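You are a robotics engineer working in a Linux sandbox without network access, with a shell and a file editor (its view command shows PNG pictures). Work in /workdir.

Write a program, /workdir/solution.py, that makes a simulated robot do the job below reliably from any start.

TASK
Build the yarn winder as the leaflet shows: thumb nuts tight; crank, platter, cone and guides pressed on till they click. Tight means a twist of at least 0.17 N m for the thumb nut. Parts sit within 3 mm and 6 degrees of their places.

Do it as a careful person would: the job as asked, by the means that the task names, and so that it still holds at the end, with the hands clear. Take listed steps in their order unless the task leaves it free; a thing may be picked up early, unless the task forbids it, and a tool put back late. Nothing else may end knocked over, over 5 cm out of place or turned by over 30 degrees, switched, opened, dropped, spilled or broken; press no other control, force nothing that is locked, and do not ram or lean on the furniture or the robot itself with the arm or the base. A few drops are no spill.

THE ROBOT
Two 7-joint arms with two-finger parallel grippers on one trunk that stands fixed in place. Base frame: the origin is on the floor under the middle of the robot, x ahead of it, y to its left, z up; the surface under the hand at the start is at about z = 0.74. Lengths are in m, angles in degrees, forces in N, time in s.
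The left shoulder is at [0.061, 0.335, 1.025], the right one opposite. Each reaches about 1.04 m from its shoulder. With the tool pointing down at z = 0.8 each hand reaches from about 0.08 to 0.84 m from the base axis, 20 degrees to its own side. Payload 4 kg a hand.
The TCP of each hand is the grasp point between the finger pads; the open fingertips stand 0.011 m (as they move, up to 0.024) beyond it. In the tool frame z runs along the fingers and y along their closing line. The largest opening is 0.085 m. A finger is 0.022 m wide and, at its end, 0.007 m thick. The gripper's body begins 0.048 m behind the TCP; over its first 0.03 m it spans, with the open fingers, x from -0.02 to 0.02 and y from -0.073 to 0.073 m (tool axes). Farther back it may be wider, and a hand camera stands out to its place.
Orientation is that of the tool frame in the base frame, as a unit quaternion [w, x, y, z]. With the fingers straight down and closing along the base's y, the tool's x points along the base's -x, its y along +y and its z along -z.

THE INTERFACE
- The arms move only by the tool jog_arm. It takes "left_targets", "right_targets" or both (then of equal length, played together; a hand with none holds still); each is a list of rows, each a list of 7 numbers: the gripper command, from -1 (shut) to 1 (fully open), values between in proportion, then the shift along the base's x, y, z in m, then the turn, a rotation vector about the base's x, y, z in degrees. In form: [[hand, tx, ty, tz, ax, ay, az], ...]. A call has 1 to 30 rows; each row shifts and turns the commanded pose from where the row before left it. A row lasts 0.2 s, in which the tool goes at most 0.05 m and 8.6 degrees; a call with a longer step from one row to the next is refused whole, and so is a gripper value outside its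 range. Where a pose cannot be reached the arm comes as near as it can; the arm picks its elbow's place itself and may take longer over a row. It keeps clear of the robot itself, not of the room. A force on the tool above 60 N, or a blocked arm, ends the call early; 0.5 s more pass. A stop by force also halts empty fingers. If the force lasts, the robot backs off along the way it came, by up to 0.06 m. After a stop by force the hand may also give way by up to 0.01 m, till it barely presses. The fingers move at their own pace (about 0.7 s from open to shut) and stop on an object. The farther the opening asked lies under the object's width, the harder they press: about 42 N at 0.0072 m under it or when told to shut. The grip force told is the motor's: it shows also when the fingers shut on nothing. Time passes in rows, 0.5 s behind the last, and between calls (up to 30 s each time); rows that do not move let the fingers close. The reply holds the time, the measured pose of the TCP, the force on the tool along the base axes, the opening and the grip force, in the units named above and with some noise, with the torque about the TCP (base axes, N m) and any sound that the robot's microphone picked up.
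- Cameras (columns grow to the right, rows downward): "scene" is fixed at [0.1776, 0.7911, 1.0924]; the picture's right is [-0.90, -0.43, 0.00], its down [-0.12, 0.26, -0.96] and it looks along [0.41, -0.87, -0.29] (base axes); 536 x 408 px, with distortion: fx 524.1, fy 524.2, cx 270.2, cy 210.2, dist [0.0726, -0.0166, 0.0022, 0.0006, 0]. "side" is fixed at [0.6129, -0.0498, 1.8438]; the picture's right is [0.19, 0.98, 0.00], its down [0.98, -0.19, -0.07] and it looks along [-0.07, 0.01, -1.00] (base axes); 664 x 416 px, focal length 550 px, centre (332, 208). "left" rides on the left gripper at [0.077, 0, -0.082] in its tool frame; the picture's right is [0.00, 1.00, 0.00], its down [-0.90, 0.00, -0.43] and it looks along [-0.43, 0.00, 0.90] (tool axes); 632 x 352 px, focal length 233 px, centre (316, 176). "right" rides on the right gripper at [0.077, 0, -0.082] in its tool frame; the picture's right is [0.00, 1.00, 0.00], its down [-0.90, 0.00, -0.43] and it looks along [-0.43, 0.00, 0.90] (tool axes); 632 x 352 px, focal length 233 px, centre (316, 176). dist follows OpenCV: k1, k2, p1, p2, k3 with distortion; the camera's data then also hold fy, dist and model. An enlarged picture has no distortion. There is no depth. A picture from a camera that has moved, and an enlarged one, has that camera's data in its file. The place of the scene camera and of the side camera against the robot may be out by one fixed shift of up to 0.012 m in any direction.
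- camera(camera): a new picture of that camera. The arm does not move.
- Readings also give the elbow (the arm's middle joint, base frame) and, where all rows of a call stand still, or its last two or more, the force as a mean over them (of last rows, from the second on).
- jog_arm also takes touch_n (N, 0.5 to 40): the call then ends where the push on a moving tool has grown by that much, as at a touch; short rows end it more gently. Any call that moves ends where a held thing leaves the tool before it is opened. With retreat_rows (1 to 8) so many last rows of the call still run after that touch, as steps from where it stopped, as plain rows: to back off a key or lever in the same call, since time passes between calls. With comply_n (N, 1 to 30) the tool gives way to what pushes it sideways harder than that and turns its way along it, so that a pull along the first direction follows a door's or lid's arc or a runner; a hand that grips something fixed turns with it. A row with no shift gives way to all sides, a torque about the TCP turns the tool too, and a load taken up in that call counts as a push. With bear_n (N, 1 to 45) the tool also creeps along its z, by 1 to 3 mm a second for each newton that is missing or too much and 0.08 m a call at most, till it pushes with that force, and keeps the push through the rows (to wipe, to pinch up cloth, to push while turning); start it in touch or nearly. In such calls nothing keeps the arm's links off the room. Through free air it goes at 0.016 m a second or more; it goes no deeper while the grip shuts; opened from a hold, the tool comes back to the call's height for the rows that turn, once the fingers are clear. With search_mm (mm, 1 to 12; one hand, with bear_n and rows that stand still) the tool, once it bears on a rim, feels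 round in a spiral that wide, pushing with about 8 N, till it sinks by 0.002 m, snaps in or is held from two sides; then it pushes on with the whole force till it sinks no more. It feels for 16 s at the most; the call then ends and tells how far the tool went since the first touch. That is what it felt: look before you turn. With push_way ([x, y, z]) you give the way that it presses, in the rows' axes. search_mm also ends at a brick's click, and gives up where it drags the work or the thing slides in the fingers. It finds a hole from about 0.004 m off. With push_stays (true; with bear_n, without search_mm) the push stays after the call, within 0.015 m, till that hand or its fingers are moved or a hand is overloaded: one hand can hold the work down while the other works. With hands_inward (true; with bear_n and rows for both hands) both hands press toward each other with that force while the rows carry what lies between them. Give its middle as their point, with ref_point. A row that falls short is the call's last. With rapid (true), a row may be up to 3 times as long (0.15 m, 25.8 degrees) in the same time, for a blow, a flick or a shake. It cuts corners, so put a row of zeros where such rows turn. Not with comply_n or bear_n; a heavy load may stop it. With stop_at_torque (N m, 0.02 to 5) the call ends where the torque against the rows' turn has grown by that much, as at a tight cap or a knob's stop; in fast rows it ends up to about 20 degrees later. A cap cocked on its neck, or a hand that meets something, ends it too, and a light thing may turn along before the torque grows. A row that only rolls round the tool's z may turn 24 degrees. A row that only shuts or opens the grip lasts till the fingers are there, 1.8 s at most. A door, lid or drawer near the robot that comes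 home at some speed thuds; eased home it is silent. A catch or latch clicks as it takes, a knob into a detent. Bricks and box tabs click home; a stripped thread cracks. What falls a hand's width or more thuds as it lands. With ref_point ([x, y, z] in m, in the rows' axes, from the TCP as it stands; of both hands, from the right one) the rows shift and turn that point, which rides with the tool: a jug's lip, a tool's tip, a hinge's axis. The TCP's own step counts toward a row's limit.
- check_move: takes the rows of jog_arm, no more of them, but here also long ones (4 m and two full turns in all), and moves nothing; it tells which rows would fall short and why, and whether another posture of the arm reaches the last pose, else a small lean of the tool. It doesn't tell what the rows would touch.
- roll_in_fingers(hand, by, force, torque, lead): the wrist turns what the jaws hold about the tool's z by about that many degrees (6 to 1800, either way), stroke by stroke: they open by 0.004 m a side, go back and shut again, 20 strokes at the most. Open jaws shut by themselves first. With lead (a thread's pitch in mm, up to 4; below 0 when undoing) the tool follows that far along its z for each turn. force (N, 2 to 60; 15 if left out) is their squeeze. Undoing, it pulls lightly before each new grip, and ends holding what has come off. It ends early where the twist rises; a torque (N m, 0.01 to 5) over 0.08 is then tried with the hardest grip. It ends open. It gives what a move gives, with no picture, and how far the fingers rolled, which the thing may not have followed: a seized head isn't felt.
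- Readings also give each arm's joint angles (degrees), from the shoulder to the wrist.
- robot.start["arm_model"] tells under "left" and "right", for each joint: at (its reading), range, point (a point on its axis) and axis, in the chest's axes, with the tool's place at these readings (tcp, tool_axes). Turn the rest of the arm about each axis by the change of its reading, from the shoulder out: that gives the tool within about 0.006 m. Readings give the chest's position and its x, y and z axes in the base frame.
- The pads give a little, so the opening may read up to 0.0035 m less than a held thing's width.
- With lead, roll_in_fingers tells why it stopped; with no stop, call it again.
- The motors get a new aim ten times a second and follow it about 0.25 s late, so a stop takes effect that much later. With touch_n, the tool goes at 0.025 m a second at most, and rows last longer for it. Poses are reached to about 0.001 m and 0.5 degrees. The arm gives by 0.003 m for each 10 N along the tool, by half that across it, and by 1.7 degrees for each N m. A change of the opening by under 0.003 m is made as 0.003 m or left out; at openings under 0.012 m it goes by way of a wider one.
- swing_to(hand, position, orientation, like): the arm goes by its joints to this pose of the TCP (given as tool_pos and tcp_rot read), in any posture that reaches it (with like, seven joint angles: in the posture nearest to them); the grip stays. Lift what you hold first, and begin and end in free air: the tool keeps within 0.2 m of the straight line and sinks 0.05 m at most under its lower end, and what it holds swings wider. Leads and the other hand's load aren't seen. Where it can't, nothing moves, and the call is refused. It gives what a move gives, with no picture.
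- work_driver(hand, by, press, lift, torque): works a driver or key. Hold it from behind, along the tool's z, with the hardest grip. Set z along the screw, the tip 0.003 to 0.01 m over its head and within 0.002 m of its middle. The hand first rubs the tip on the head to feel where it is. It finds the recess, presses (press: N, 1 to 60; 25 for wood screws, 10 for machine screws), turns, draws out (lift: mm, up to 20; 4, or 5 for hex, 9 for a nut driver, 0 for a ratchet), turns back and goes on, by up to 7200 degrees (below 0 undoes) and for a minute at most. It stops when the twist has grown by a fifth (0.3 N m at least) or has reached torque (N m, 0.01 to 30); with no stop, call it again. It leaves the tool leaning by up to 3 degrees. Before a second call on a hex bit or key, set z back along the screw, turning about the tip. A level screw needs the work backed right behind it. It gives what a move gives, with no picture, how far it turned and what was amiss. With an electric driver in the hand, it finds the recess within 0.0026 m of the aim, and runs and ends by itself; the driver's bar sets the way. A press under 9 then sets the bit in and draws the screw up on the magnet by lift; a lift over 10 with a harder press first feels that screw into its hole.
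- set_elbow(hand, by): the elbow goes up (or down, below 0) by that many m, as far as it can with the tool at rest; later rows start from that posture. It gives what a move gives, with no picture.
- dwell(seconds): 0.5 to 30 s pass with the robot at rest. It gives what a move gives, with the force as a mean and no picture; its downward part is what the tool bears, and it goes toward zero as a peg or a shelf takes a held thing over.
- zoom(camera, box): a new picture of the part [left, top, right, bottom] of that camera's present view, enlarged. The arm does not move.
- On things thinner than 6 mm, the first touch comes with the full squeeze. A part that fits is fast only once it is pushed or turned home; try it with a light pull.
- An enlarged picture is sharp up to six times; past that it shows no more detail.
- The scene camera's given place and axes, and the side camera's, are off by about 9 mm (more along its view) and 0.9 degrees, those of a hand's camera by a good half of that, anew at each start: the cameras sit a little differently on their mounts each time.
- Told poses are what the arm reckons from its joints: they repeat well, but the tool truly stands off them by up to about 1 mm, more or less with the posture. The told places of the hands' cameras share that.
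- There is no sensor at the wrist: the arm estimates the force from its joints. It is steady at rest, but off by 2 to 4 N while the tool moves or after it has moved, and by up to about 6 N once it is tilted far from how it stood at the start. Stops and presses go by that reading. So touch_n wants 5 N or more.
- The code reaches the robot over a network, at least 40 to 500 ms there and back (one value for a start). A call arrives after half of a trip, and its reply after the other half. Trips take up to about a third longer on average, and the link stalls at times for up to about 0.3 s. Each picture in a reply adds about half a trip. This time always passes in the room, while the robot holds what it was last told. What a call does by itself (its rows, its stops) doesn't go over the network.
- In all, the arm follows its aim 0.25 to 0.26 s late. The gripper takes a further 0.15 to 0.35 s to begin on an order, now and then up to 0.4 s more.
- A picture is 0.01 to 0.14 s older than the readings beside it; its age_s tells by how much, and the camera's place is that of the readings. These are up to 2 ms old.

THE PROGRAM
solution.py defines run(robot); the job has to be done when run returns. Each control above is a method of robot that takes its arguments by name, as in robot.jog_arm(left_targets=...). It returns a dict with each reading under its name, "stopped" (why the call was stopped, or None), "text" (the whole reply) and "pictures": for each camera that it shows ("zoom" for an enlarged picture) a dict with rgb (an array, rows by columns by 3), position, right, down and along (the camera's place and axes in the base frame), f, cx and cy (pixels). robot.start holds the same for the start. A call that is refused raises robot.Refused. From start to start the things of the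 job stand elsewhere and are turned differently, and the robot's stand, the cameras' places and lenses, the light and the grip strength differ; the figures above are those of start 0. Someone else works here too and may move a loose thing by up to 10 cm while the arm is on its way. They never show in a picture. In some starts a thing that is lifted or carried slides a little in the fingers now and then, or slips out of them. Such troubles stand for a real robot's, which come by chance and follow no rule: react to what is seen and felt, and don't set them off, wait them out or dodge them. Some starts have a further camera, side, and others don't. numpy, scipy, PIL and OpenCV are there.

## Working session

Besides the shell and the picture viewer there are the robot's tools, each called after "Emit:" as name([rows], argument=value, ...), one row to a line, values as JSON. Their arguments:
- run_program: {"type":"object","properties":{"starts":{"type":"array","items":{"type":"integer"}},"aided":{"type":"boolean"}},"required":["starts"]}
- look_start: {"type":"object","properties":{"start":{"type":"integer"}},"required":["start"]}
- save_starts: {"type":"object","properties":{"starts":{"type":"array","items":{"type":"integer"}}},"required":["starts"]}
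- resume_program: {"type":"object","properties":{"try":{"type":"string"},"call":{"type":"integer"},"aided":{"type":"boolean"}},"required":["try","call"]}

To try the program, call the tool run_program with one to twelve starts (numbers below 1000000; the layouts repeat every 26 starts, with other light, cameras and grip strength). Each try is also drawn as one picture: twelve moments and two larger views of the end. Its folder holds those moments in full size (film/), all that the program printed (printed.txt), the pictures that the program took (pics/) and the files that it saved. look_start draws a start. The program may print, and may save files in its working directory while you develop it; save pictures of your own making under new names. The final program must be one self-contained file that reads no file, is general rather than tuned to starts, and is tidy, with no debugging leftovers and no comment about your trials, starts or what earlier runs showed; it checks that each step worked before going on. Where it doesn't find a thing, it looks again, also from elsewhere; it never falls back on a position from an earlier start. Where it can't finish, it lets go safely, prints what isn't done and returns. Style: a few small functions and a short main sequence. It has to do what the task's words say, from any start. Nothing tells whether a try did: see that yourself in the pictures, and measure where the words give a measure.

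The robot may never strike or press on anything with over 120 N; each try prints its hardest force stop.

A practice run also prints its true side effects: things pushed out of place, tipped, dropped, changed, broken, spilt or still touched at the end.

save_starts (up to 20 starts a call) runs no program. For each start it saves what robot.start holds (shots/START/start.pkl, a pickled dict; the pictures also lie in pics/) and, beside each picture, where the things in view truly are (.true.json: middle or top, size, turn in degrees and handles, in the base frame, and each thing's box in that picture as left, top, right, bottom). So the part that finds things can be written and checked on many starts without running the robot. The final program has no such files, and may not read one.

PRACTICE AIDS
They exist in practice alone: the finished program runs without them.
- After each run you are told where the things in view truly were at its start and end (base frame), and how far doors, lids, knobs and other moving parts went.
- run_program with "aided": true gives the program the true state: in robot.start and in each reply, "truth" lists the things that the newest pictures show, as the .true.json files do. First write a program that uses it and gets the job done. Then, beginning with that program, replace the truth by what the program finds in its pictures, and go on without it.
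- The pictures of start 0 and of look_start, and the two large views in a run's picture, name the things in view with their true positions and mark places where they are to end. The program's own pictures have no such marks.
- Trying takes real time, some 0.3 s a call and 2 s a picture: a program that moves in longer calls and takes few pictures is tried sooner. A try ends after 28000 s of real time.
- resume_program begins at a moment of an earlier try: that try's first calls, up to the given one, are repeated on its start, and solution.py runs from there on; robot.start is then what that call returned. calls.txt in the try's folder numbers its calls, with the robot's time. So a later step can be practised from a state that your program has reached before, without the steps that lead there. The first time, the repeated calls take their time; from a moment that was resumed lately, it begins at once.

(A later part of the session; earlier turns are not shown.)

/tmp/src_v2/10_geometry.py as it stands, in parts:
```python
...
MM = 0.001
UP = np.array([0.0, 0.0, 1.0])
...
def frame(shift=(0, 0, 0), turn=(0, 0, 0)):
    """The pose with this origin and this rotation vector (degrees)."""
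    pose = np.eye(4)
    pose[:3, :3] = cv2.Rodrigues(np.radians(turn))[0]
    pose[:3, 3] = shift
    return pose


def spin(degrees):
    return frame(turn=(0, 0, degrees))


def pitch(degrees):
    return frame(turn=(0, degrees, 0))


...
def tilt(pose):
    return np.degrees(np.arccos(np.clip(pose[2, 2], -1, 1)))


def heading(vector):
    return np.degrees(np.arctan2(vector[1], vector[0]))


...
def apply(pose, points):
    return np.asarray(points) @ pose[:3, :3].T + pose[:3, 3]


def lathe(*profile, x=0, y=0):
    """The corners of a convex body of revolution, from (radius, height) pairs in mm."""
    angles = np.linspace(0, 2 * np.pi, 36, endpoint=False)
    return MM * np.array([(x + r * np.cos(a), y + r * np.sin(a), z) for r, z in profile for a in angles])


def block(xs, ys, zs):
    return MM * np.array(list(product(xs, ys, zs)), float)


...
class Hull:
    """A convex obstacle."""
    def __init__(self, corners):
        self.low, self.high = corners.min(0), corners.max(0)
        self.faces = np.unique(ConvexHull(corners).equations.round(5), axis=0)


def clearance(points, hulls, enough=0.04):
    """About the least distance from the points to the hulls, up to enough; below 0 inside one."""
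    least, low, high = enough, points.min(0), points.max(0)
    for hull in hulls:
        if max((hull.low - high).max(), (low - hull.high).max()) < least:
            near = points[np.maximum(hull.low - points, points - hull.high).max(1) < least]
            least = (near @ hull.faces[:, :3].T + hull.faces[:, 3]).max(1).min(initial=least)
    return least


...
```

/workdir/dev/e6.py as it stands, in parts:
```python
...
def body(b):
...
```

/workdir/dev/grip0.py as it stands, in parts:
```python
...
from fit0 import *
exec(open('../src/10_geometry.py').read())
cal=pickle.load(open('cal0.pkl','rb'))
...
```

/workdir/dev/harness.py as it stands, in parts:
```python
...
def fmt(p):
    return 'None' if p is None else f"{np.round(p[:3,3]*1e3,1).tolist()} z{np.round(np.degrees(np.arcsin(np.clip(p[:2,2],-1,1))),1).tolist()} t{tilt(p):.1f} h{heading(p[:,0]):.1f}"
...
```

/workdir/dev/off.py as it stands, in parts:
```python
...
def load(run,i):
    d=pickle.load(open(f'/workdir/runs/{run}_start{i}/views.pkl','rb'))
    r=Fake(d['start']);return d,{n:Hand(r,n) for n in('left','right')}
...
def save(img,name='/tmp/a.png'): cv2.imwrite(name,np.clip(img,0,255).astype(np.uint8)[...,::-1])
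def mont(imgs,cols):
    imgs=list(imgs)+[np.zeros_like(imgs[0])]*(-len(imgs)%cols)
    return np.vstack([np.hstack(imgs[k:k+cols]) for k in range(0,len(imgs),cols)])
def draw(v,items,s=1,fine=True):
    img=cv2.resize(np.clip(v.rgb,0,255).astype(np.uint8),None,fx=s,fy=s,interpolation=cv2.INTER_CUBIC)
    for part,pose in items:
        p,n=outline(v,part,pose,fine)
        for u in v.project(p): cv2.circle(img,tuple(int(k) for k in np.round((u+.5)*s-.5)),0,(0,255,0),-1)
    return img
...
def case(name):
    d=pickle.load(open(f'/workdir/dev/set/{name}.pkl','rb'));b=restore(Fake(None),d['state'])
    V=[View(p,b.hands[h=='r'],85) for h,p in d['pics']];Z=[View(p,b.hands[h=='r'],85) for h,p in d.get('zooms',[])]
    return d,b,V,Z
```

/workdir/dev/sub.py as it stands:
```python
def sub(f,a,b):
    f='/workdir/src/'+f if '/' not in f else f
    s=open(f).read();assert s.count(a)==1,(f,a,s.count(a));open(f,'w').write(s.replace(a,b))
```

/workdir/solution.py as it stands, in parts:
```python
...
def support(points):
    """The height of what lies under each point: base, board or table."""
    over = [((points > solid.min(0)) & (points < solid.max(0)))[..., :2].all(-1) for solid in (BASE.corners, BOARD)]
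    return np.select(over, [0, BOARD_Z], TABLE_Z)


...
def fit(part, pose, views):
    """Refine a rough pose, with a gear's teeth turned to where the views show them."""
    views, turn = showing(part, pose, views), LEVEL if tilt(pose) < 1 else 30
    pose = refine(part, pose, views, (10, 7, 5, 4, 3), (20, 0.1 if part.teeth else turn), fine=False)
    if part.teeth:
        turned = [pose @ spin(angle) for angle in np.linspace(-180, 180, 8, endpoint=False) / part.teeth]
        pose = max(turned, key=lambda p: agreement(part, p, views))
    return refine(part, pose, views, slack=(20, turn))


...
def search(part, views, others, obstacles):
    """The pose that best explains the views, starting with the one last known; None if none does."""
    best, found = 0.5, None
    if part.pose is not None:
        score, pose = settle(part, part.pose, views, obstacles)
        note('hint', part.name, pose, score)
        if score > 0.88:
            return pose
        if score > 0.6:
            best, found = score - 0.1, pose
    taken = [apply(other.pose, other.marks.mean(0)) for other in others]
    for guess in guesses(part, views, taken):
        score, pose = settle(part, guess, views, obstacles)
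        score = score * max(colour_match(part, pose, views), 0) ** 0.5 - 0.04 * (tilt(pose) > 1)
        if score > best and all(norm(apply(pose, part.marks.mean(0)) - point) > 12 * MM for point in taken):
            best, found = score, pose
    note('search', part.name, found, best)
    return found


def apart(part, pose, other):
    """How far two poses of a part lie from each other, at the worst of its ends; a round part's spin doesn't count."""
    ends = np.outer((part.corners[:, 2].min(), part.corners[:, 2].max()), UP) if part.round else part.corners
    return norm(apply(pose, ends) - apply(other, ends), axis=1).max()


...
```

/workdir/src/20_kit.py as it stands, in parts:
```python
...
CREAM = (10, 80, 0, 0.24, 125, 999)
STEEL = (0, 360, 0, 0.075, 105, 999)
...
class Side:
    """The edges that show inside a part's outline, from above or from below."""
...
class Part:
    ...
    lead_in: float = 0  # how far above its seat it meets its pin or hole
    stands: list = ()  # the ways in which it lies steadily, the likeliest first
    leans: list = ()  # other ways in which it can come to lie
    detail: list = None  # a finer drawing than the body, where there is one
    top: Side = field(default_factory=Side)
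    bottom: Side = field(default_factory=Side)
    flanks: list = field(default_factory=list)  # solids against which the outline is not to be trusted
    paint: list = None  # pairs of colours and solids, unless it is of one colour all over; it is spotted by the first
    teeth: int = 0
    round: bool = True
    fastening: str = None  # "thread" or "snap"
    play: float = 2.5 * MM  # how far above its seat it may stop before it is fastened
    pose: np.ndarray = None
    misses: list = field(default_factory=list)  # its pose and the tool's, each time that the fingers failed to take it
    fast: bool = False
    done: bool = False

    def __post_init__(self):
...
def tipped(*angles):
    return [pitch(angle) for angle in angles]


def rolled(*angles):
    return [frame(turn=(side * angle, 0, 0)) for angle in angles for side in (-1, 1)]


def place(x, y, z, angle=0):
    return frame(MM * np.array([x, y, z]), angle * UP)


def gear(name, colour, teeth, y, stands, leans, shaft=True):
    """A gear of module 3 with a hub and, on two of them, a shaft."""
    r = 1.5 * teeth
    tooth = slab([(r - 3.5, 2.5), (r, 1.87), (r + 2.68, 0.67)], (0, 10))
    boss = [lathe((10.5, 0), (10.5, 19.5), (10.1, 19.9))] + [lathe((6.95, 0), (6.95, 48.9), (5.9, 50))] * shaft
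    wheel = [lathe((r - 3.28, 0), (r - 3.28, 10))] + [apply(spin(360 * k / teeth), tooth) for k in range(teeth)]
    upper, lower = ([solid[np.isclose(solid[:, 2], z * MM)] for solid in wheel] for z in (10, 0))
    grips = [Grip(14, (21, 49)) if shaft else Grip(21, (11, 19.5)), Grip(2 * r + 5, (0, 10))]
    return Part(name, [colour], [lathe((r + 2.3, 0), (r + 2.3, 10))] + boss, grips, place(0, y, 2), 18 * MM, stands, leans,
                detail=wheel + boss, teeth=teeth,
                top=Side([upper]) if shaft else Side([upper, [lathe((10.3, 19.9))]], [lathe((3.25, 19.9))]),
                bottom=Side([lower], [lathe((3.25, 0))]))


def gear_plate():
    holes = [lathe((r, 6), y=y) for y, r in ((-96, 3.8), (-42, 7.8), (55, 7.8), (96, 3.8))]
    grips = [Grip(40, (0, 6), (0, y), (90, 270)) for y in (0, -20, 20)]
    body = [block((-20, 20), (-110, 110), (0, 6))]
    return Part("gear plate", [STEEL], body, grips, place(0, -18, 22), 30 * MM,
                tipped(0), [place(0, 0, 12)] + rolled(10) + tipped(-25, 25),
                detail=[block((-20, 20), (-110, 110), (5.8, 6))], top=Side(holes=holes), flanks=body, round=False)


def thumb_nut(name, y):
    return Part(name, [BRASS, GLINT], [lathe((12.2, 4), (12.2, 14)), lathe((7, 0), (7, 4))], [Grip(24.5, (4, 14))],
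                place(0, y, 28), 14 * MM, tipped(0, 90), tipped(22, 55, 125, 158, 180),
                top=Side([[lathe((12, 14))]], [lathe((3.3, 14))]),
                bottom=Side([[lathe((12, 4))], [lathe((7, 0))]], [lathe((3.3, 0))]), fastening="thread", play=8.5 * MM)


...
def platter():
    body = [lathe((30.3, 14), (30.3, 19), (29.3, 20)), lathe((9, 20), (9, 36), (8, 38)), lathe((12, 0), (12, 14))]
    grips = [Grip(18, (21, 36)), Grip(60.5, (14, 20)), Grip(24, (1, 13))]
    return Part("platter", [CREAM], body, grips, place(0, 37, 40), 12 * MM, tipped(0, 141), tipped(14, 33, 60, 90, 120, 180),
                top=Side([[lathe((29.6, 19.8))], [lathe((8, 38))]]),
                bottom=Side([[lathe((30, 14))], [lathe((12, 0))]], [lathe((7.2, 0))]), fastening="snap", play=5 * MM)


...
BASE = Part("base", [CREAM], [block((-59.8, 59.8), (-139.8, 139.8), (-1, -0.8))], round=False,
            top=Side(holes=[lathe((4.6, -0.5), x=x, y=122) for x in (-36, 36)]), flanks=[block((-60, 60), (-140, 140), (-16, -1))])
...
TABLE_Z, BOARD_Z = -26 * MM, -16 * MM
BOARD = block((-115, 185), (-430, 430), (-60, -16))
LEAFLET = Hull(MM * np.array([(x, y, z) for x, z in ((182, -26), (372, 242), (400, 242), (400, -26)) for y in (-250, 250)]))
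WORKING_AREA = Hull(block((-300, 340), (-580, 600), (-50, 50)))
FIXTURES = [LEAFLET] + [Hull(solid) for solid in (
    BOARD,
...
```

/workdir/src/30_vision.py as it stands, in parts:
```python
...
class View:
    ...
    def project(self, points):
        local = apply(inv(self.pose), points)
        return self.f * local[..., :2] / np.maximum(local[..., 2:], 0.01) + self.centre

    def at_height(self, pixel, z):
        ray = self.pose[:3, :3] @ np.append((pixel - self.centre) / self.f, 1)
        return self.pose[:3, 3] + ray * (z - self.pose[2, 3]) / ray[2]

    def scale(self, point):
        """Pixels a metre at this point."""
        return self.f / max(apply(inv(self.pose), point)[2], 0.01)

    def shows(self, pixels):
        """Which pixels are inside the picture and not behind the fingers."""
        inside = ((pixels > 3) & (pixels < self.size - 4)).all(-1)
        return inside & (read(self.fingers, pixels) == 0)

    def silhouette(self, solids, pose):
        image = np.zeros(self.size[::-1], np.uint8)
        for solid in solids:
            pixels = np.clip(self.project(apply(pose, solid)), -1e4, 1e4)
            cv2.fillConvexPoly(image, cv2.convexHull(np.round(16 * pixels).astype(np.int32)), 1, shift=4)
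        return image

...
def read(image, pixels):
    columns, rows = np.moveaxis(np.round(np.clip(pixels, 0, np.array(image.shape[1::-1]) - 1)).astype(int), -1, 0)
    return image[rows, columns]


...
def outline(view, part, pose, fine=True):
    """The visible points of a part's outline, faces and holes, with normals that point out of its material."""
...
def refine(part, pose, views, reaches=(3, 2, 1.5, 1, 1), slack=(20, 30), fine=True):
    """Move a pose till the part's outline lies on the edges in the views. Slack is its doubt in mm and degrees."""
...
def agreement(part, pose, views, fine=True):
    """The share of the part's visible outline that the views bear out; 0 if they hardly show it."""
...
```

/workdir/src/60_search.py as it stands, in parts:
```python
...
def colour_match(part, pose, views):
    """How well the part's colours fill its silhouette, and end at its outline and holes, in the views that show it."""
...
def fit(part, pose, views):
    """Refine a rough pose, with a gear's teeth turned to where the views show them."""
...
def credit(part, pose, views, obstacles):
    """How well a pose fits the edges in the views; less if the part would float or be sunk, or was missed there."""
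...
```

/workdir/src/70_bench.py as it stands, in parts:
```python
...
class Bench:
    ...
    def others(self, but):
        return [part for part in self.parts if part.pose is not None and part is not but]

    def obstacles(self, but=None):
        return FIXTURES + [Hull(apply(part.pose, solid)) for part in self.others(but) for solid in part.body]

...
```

View /tmp/a.png

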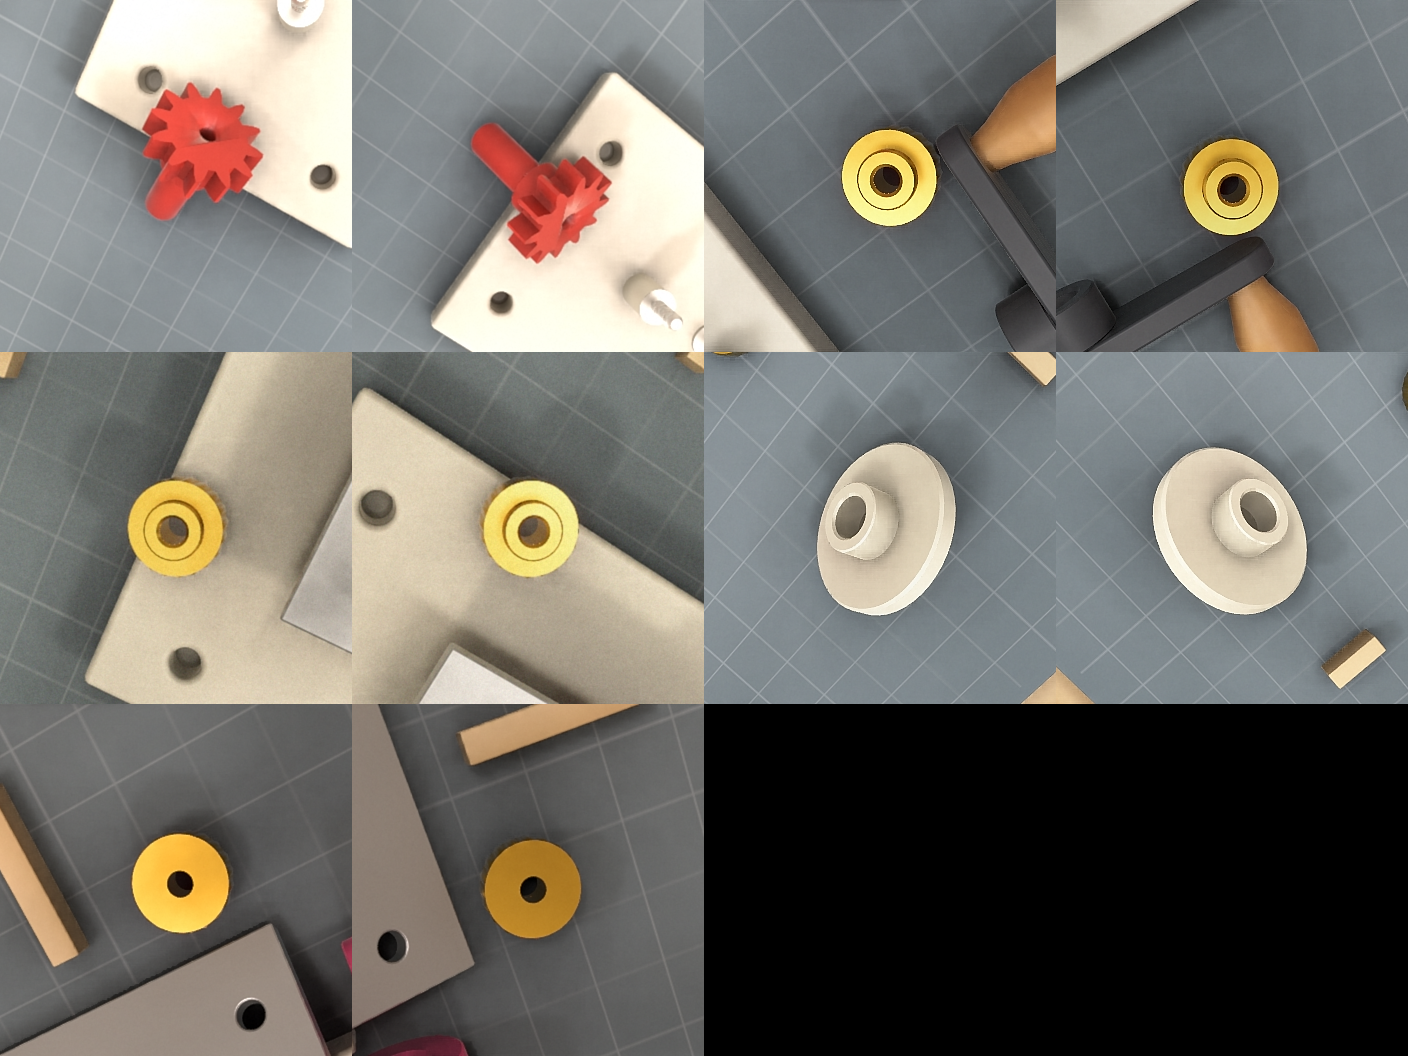

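```bash
cd /workdir; cat > /tmp/v.py <<'EOF'
exec(open('/workdir/dev/off.py').read())
def P(xyz,zx,zy,t):
    z=np.array([np.sin(np.radians(zx)),np.sin(np.radians(zy)),np.cos(np.radians(t))]);return frame(MM*np.array(xyz))@spin(heading(z))@pitch(t)
ims=[]
for n,p,flip in [('019_start17_small-gear1',P([7,126.5,20.7],6.5,48.2,131),0),('019_start20_right-thumb-nut1',P([14.8,-183.2,-2],0,0,180),0),('019_start20_platter1',P([-39,-285.4,-7.6],41.2,4.8,41.6),1)]:
    d,b,V,Z=case(n);part=b.parts[d['part']];obs=b.obstacles(part)
    for f in (flip,1-flip):
        disc=frame(part.body[0].mean(0));q=p@disc@pitch(180*f)@inv(disc)
        q=fit(part,q,Z);print(n,f,fmt(q),'agr',agreement(part,q,Z),'credit',credit(part,q,Z,obs),'col',colour_match(part,q,Z),'low',apply(q,part.corners)[:,2].min())
        if f==flip: ims+=[draw(v,[(part,q)],2)[80:620,360:900] for v in Z]
save(mont(ims,3))
EOF
OMP_NUM_THREADS=1 python3 /tmp/v.py
```

```text
019_start17_small-gear1 0 [5.7, 125.7, 20.1] z[6.7, 48.9] t130.3 h-112.8 agr 0.90794384 credit 0.8928130582390481 col 0.8329746 low -0.016766263016481556
019_start17_small-gear1 1 [6.9, 133.2, 13.7] z[-6.7, -49.3] t50.1 h67.1 agr 0.70207274 credit 0.6858678979863015 col 0.6095067 low -0.001824096832296675
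019_start20_right-thumb-nut1 0 [14.7, -183.2, -3.0] z[1.1, -0.4] t178.8 h-174.2 agr 0.83732057 credit 0.83732057 col 0.8043479 low -0.017258450293026487
019_start20_right-thumb-nut1 1 [14.9, -183.2, -20.6] z[-0.0, 0.0] t0.0 h2.8 agr 0.8046875 credit 0.6477044656490094 col 0.78623194 low -0.020639660687019813
019_start20_platter1 1 [-17.7, -282.4, 16.9] z[-39.9, -5.3] t139.6 h-168.2 agr 0.7484755 credit 0.7484755 col 0.7965218 low -0.01727476313003511
019_start20_platter1 0 [-39.0, -285.4, -7.7] z[41.2, 4.9] t41.6 h10.3 agr 0.7556791 credit 0.7556791 col 0.79391307 low -0.017271309106910965
```

View /tmp/a.png

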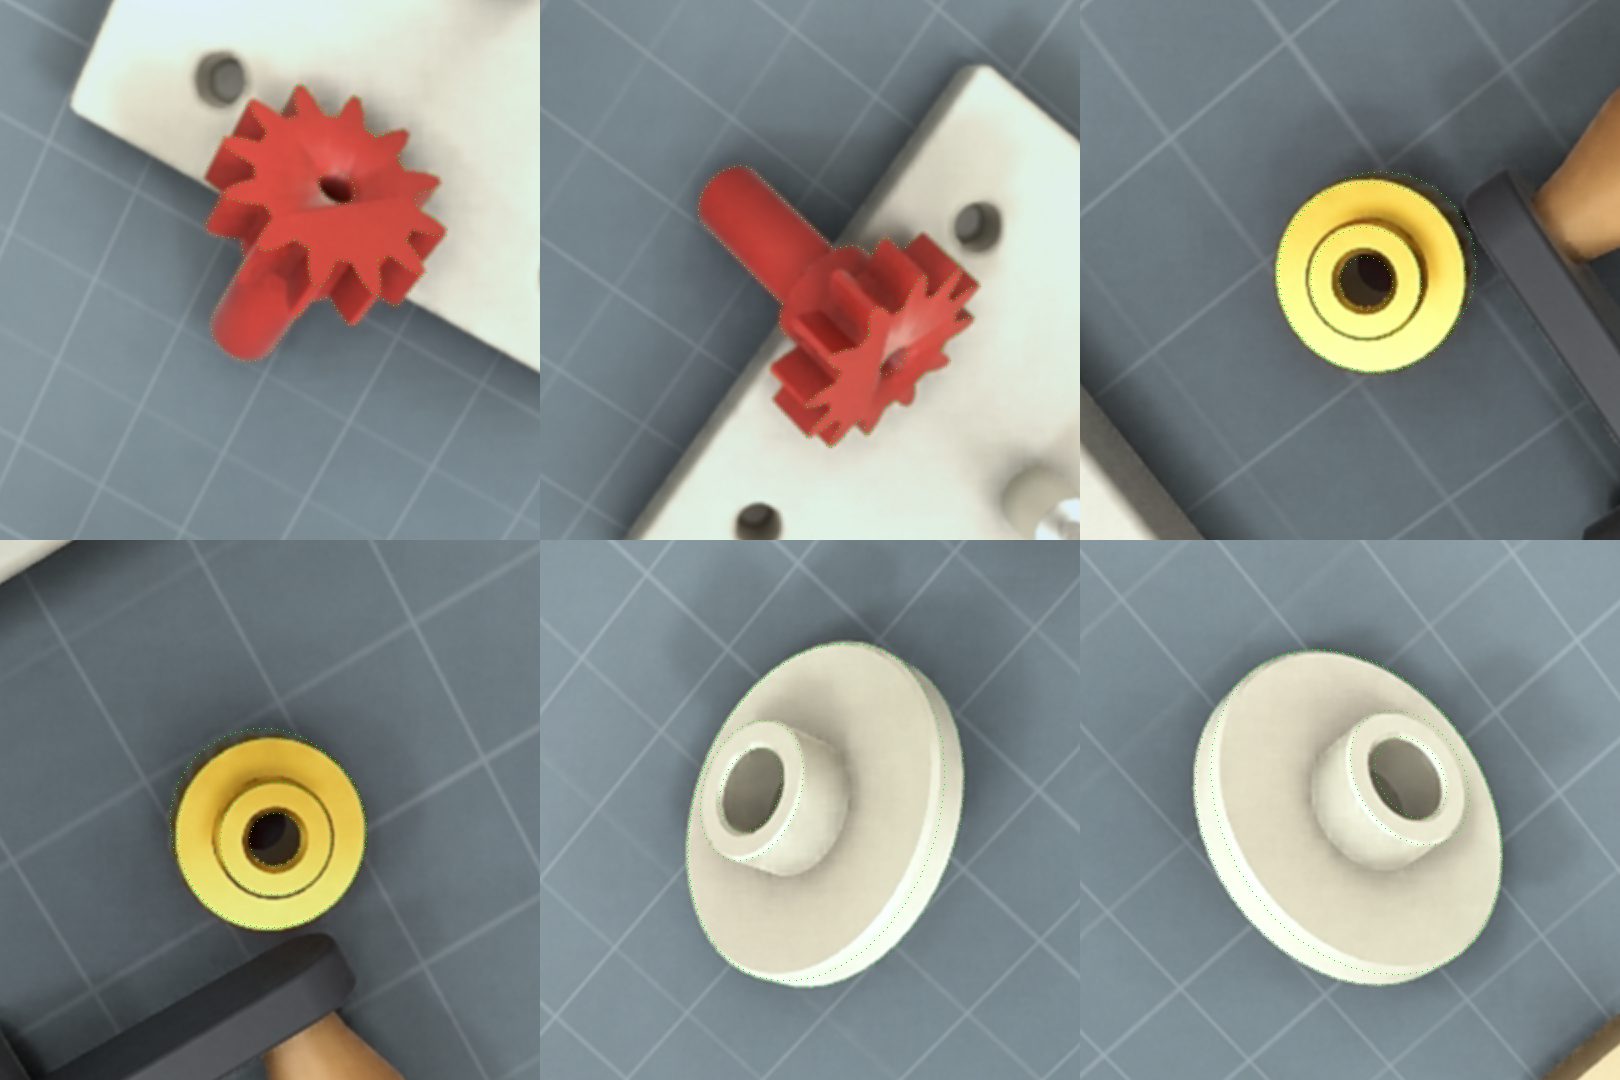

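```bash
cd /workdir; cp -r src /tmp/src_v3; cat > src/60_search.py <<'EOF'


# ---------------------------------------------------------------- finding the parts

LEVEL = (0.05, 0.05, 30)  # the doubt about the turn of a thing that stands flat
CELL = 6 * MM
DIRECTIONS = 12


def support(points):
    """The height of what lies under each point: base, board or table."""
    over = [((points > solid.min(0)) & (points < solid.max(0)))[..., :2].all(-1) for solid in (BASE.corners, BOARD)]
    return np.select(over, [0, BOARD_Z], TABLE_Z)


def haunts(part, views, taken):
    """The points of a grid over the working area that have the part's colour in most of the views that show them."""
    grid = np.mgrid[-0.3:0.33:CELL, -0.58:0.6:CELL, TABLE_Z + CELL / 2:0.125:CELL].reshape(3, -1).T
    shown, coloured = np.zeros((2, len(grid)))
    for view in views:
        pixels, size = view.project(grid), int(CELL * view.scale(view.at_height(view.centre, 0))) | 1
        mask = cv2.morphologyEx(view.mask(*part.patches[0][0]), cv2.MORPH_OPEN, np.ones((3, 3)))
        shown += view.shows(pixels)
        coloured += view.shows(pixels) * read(cv2.dilate(mask, np.ones((size, size))), pixels)
    grid = grid[(coloured >= 2) & (coloured > 0.7 * shown)]
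    return grid[np.all([hull.distance(grid) > 0 for hull in [LEAFLET, *taken]], 0)]


def edge_map(view, part):
    """For each outward direction, how clearly an edge of the part runs near each pixel."""
    own = 2 * cv2.GaussianBlur(view.mask(*part.colours), (0, 0), 1.5)
    across, down = (cv2.Sobel(np.dstack([view.rgb, own]), -1, 1 - k, k, scale=0.25) for k in (0, 1))
    size = int(CELL * view.scale(view.at_height(view.centre, 0))) | 1
    layers = []
    for angle in np.linspace(0, 2 * np.pi, DIRECTIONS, endpoint=False).astype(np.float32):
        out, along = across * np.cos(angle) + down * np.sin(angle), down * np.cos(angle) - across * np.sin(angle)
        change = np.maximum(norm(out[..., :3], axis=2) - norm(along[..., :3], axis=2), 0)
        clarity = np.minimum(change / (change + 25) * (0.3 + np.clip(-out[..., 3], -0.2, 0.7)) / 0.25, 1)
        layers.append(cv2.blur(cv2.dilate(clarity, np.ones((size, size))), (size, size)))
    return np.dstack(layers)


def scan(part, turn, spots, maps):
    """The best score and pose of the part, turned thus, with its coloured middle at one of these neighbouring spots."""
    pose = frame(spots.mean(0) - apply(turn, part.marks.mean(0))) @ turn
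    shifts, corners = spots - spots.mean(0), apply(pose, part.corners)
    height = corners[:, 2].min() + shifts[:, 2] - support(spots)
    shifts = shifts[(height > -0.018 * (support(spots) == 0) - CELL) & (height < np.where(support(spots) == 0, 0.065, 0.016))]
    scores = []
    for view, edge in maps:
        points, normals = outline(view, part, pose, fine=False)
        if len(points) >= 8 and len(shifts):
            points, normals = points[::1 + len(points) // 40], normals[::1 + len(points) // 40]
            layer = np.round(np.arctan2(normals[:, 1], normals[:, 0]) / (2 * np.pi) * DIRECTIONS).astype(int) % DIRECTIONS
            column, row = np.clip(view.project(points + shifts[:, None]) + 0.5, 0, view.size - 1).astype(int).T
            fill = [read(view.mask(*colours), view.project(apply(pose, marks[::1 + len(marks) // 20]) + shifts[:, None])).mean(1)
                    for colours, marks in part.patches]
            scores.append(edge[row.T, column.T, layer].mean(1) * np.mean(fill, 0) ** 0.5)
    if not scores:
        return 0, pose
    scores = np.sum(scores, 0) / max(len(scores), 2)
    return scores.max(), frame(shifts[scores.argmax()]) @ pose


def guesses(part, views, taken):
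    """The likeliest rough poses: the part is tried in every way that it can lie wherever its colour shows."""
    spots, found = haunts(part, views, taken), []
    maps = {view: edge_map(view, part) for view in views}
    tiles = np.unique(np.round(spots[:, :2] / 0.12), axis=0, return_inverse=True)[1].ravel()
    for tile, rest in product(np.unique(tiles), part.rests):
        here = spots[tiles == tile]
        near = [(view, maps[view]) for view in showing(here, views)[:3]]
        reach = part.radius * np.sin(np.radians(tilt(rest))) if part.round else part.radius
        turns = [spin(angle) @ rest for angle in np.linspace(0, 360, int(reach / 1.2 / MM) + 1, endpoint=False)]
        found += sorted((scan(part, turn, here, near) for turn in turns), key=lambda guess: -guess[0])[:2]
    note('scan', len(spots), len(np.unique(tiles)))
    return [pose for score, pose in sorted(found, key=lambda guess: -guess[0])[:16] if score > 0.15]


def colour_match(part, pose, views):
    """How well the part's colours fill its silhouette and, where they stand out from the base, end at its outline."""
    scores = []
    for view, (colours, marks) in product(views, part.patches):
        mask, pixels = view.mask(*colours), view.project(apply(pose, marks))
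        shown = view.shows(pixels)
        if shown.mean() > 0.6:
            middle = pixels.mean(0)
            hull = cv2.convexHull(np.float32(pixels))[:, 0] - middle
            ring = np.vstack([hull + (np.roll(hull, 1, 0) - hull) * share for share in (0, 0.33, 0.67)])
            ring += ring / (norm(ring, axis=1)[:, None] + 1e-9) * 4 * MM * view.scale(pose[:3, 3])
            around = mask * (1 - view.silhouette(BASE.flanks, np.eye(4))) if {CREAM, STEEL} & {*colours} else mask
            inner = middle + 0.9 * (pixels[shown] - middle)
            scores.append(read(mask, inner).mean() - read(around, middle + ring).mean())
    return np.sum(scores) / (len(scores) + 0.3)


def showing(points, views):
    """The five views, at most, that show these points largest."""
    views = [view for view in views if view.shows(view.project(points)).mean() > 0.6]
    return sorted(views, key=lambda view: -view.scale(points.mean(0)))[:5]


def fit(part, pose, views):
    """Refine a rough pose, with a gear's teeth turned to where the views show them."""
    views, turn = showing(apply(pose, part.marks), views), LEVEL if tilt(pose) < 1 else 30
    pose = refine(part, pose, views, (7, 5, 4, 3), (20, 0.1 if part.teeth else turn), fine=False)
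    for _ in range(2 if part.teeth else 0):
        turned = [pose @ spin(angle) for angle in np.linspace(-180, 180, 8, endpoint=False) / part.teeth]
        pose = refine(part, max(turned, key=lambda p: agreement(part, p, views)), views, (3, 2, 2), (20, turn))
    return refine(part, pose, views, slack=(20, turn))


def credit(part, pose, views, obstacles):
    """How well a pose fits the views; less if the part would float or be sunk, or was missed there."""
    corners, views = apply(pose, part.corners), showing(apply(pose, part.marks), views)
    sunk = (np.minimum(support(corners), part.seat[2, 3]) - corners[:, 2]).max()
    misfit = max(sunk, clearance(apply(pose, part.skin), obstacles))
    missed = sum(apart(part, pose, before) < 5 * MM for before, _ in part.misses)
    score = agreement(part, pose, views) * max(colour_match(part, pose, views), 0) ** 0.5
    return score - max(misfit - 1.5 * MM, 0) / 0.02 - 0.06 * min(missed, 2) - 0.03 * (tilt(pose) > 1)


def settle(part, guess, views, obstacles):
    """Fit a guess and its twin, since a disc or the plate looks much alike when turned over. Returns credit and pose."""
    poses = [fit(part, guess, views)]
    if part.twin is not None:
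        poses.append(fit(part, poses[0] @ part.twin, views))
    return max(((credit(part, pose, views, obstacles), pose) for pose in poses), key=lambda item: item[0])


def search(part, views, others, obstacles):
    """The pose that best explains the views, starting with the one last known; None if none does."""
    best, found = 0.5, None
    if part.pose is not None:
        score, pose = settle(part, part.pose, views, obstacles)
        note('hint', part.name, pose, score)
        if score > 0.78:
            return pose
        if score > 0.55:
            best, found = score - 0.05, pose
    taken = [Hull(apply(other.pose, solid)) for other in others for solid in other.body]
    for guess in guesses(part, views, taken):
        score, pose = settle(part, guess, views, obstacles)
        if score > best and clearance(apply(pose, part.marks.mean(0))[None], taken) > 0:
            best, found = score, pose
    note('search', part.name, found, best)
    return found


def apart(part, pose, other):
    """How far two poses of a part lie from each other, at the worst of its ends; a round part's spin doesn't count."""
    ends = np.outer((part.corners[:, 2].min(), part.corners[:, 2].max()), UP) if part.round else part.corners
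    return norm(apply(pose, ends) - apply(other, ends), axis=1).max()
EOF
python3 - <<'EOF'
exec(open('/workdir/dev/sub.py').read())
sub('10_geometry.py','''        self.faces = np.unique(ConvexHull(corners).equations.round(5), axis=0)
''','''        self.faces = np.unique(ConvexHull(corners).equations.round(5), axis=0)

    def distance(self, points):
        return (points @ self.faces[:, :3].T + self.faces[:, 3]).max(1)
''')
sub('10_geometry.py',"(near @ hull.faces[:, :3].T + hull.faces[:, 3]).max(1).min(initial=least)","hull.distance(near).min(initial=least)")
sub('20_kit.py','''    teeth: int = 0
''','''    twin: np.ndarray = None  # a turn after which it looks much the same
    teeth: int = 0
''')
sub('20_kit.py',"detail=wheel + boss, teeth=teeth,","detail=wheel + boss, twin=place(0, 0, 10) @ pitch(180), teeth=teeth,")
sub('20_kit.py',"tipped(0), [place(0, 0, 12)] + rolled(10) + tipped(-25, 25),","tipped(0), rolled(10, 20) + tipped(-25, 25, -50, 50), twin=spin(180),")
sub('20_kit.py',"tipped(22, 55, 125, 158, 180),","tipped(22, 55, 125, 158, 180), twin=place(0, 0, 18) @ pitch(180),")
sub('20_kit.py',"""                top=Side([[lathe((29.6""","""                twin=place(0, 0, 34) @ pitch(180), top=Side([[lathe((29.6""")
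sub('20_kit.py',"Side([[lathe((30, 14))], [lathe((12, 0))]], [lathe((7.2, 0))])","Side([[lathe((29.2, 14))], [lathe((11.3, 0))]], [lathe((7.3, 0))])")
sub('20_kit.py',"WORKING_AREA = Hull(block((-300, 340), (-580, 600), (-50, 50)))\n","")
EOF
cat > dev/tset.py <<'EOF'
exec(open('/workdir/dev/off.py').read())
import re
pat=sys.argv[1];out=[]
def note(*a):
    out.append(a)
for f in sorted(glob.glob('/workdir/dev/set/*.pkl')):
    n=os.path.basename(f)[:-4]
    if not re.search(pat,n) or 'first' in n: continue
    d,b,V,Z=case(n);part=b.parts[d['part']];part.pose=None;out.clear();t=time.time()
    p=search(part,V,b.others(part),b.obstacles(part))
    m=re.search(r'\[(.*?)\] z.* t([\d.]+)',d['found'] or '');old=np.array(eval(m.group(1))) if m else None
    same=p is not None and old is not None and norm(p[:3,3]*1e3-old)<5 and abs(tilt(p)-float(m.group(2)))<12
    print(n[4:],'same' if same else f'{fmt(p)} | old {old} {m and m.group(2)}',f'{out[-1][-1]:.2f}',out[-2][1:],f'{time.time()-t:.0f}s',flush=True)
    pickle.dump(p,open(f'/tmp/res_{n}.pkl','wb'))
EOF
export OMP_NUM_THREADS=1; (timeout 570 python3 dev/tset.py 'platter|crank' > /tmp/o1 2>&1 &  timeout 570 python3 dev/tset.py 'guide' > /tmp/o2 2>&1; wait); cat /tmp/o1 /tmp/o2
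```

```text
start16_crank1 same 0.62 (82, 2) 7s
start16_platter1 [-1.5, 44.0, 48.6] z[-10.9, 30.8] t33.1 h118.2 | old None None 0.76 (24852, 26) 28s
start17_crank1 None | old None None 0.50 (46, 1) 5s
start17_platter1 None | old None None 0.50 (15174, 39) 25s
start18_crank1 same 0.65 (35, 2) 7s
start18_crank2 None | old [ -24.8 -270.     4.9] 148.8 0.50 (0, 0) 3s
start18_platter1 [-4.8, 34.2, 48.7] z[12.6, -17.7] t22.0 h0.9 | old None None 0.58 (14308, 18) 24s
start19_crank1 None | old None None 0.50 (8, 1) 6s
start19_platter1 [-0.7, 125.4, -0.6] z[-0.0, 0.0] t0.0 h21.1 | old None None 0.90 (23752, 30) 25s
start20_crank1 same 0.68 (52, 3) 8s
start20_platter1 [-17.8, -282.8, 18.8] z[-39.0, -6.6] t140.2 h32.4 | old [ -39.  -285.4   -7.6] 41.6 0.75 (17339, 21) 22s
start21_crank1 same 0.71 (40, 2) 7s
start21_platter1 [17.5, 153.4, 22.3] z[0.8, 1.8] t178.0 h30.8 | old None None 0.77 (24970, 28) 28s
start16_far-yarn-guide1 [-49.7, 31.4, -0.4] z[-0.3, -88.6] t88.7 h-130.4 | old [ 101.9 -374.5  -17.9] 0.0 0.67 (30625, 31) 33s
start17_far-yarn-guide1 [71.6, 206.1, -14.6] z[-16.1, -67.4] t74.5 h-162.9 | old None None 0.68 (29009, 41) 33s
start18_far-yarn-guide1 [-48.4, 32.7, -6.2] z[-0.3, -89.5] t90.3 h176.9 | old [  93.1 -375.9  -18. ] 0.0 0.56 (27285, 23) 36s
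start19_far-yarn-guide1 [-41.0, 23.9, 26.3] z[-6.7, -72.3] t106.4 h77.1 | old [  93.5 -375.9  -18. ] 0.0 0.67 (18665, 20) 27s
start20_far-yarn-guide1 same 0.78 (27939, 31) 29s
start21_far-yarn-guide1 [125.9, 166.5, -11.5] z[-33.8, -56.0] t87.0 h-147.3 | old [  95.  -375.8  -17.3] 0.0 0.73 (28527, 28) 30s
```

```bash
cd /workdir; cat > dev/show.py <<'EOF'
"""show.py case[:x,y] ... : crops of the two best survey views with the found pose"""
exec(open('/workdir/dev/off.py').read())
ims=[]
for a in sys.argv[1:]:
    n,*at=a.split(':');n='019_start'+n if not n.startswith('0') else n
    d,b,V,Z=case(n);part=b.parts[d['part']];p=pickle.load(open(f'/tmp/res_{n}.pkl','rb'))
    c=np.array([*eval(at[0]),0])*MM if at else apply(p,part.middle) if p is not None else np.zeros(3)
    for v in showing(c[None]+np.zeros((2,3)),V)[:2]:
        img=draw(v,[(part,p)] if p is not None else [],2);u=(v.project(c)*2).astype(int)
        img=np.pad(img,((200,200),(200,200),(0,0)));ims.append(img[u[1]:u[1]+400,u[0]:u[0]+400])
save(mont(ims,4))
EOF
OMP_NUM_THREADS=1 python3 dev/show.py 17_crank1 18_crank2:-25,-270 19_crank1:0,-80 17_platter1 16_far-yarn-guide1:0,90 18_far-yarn-guide1:0,90 19_far-yarn-guide1:0,90 18_platter1
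```

```text
(no output)
```

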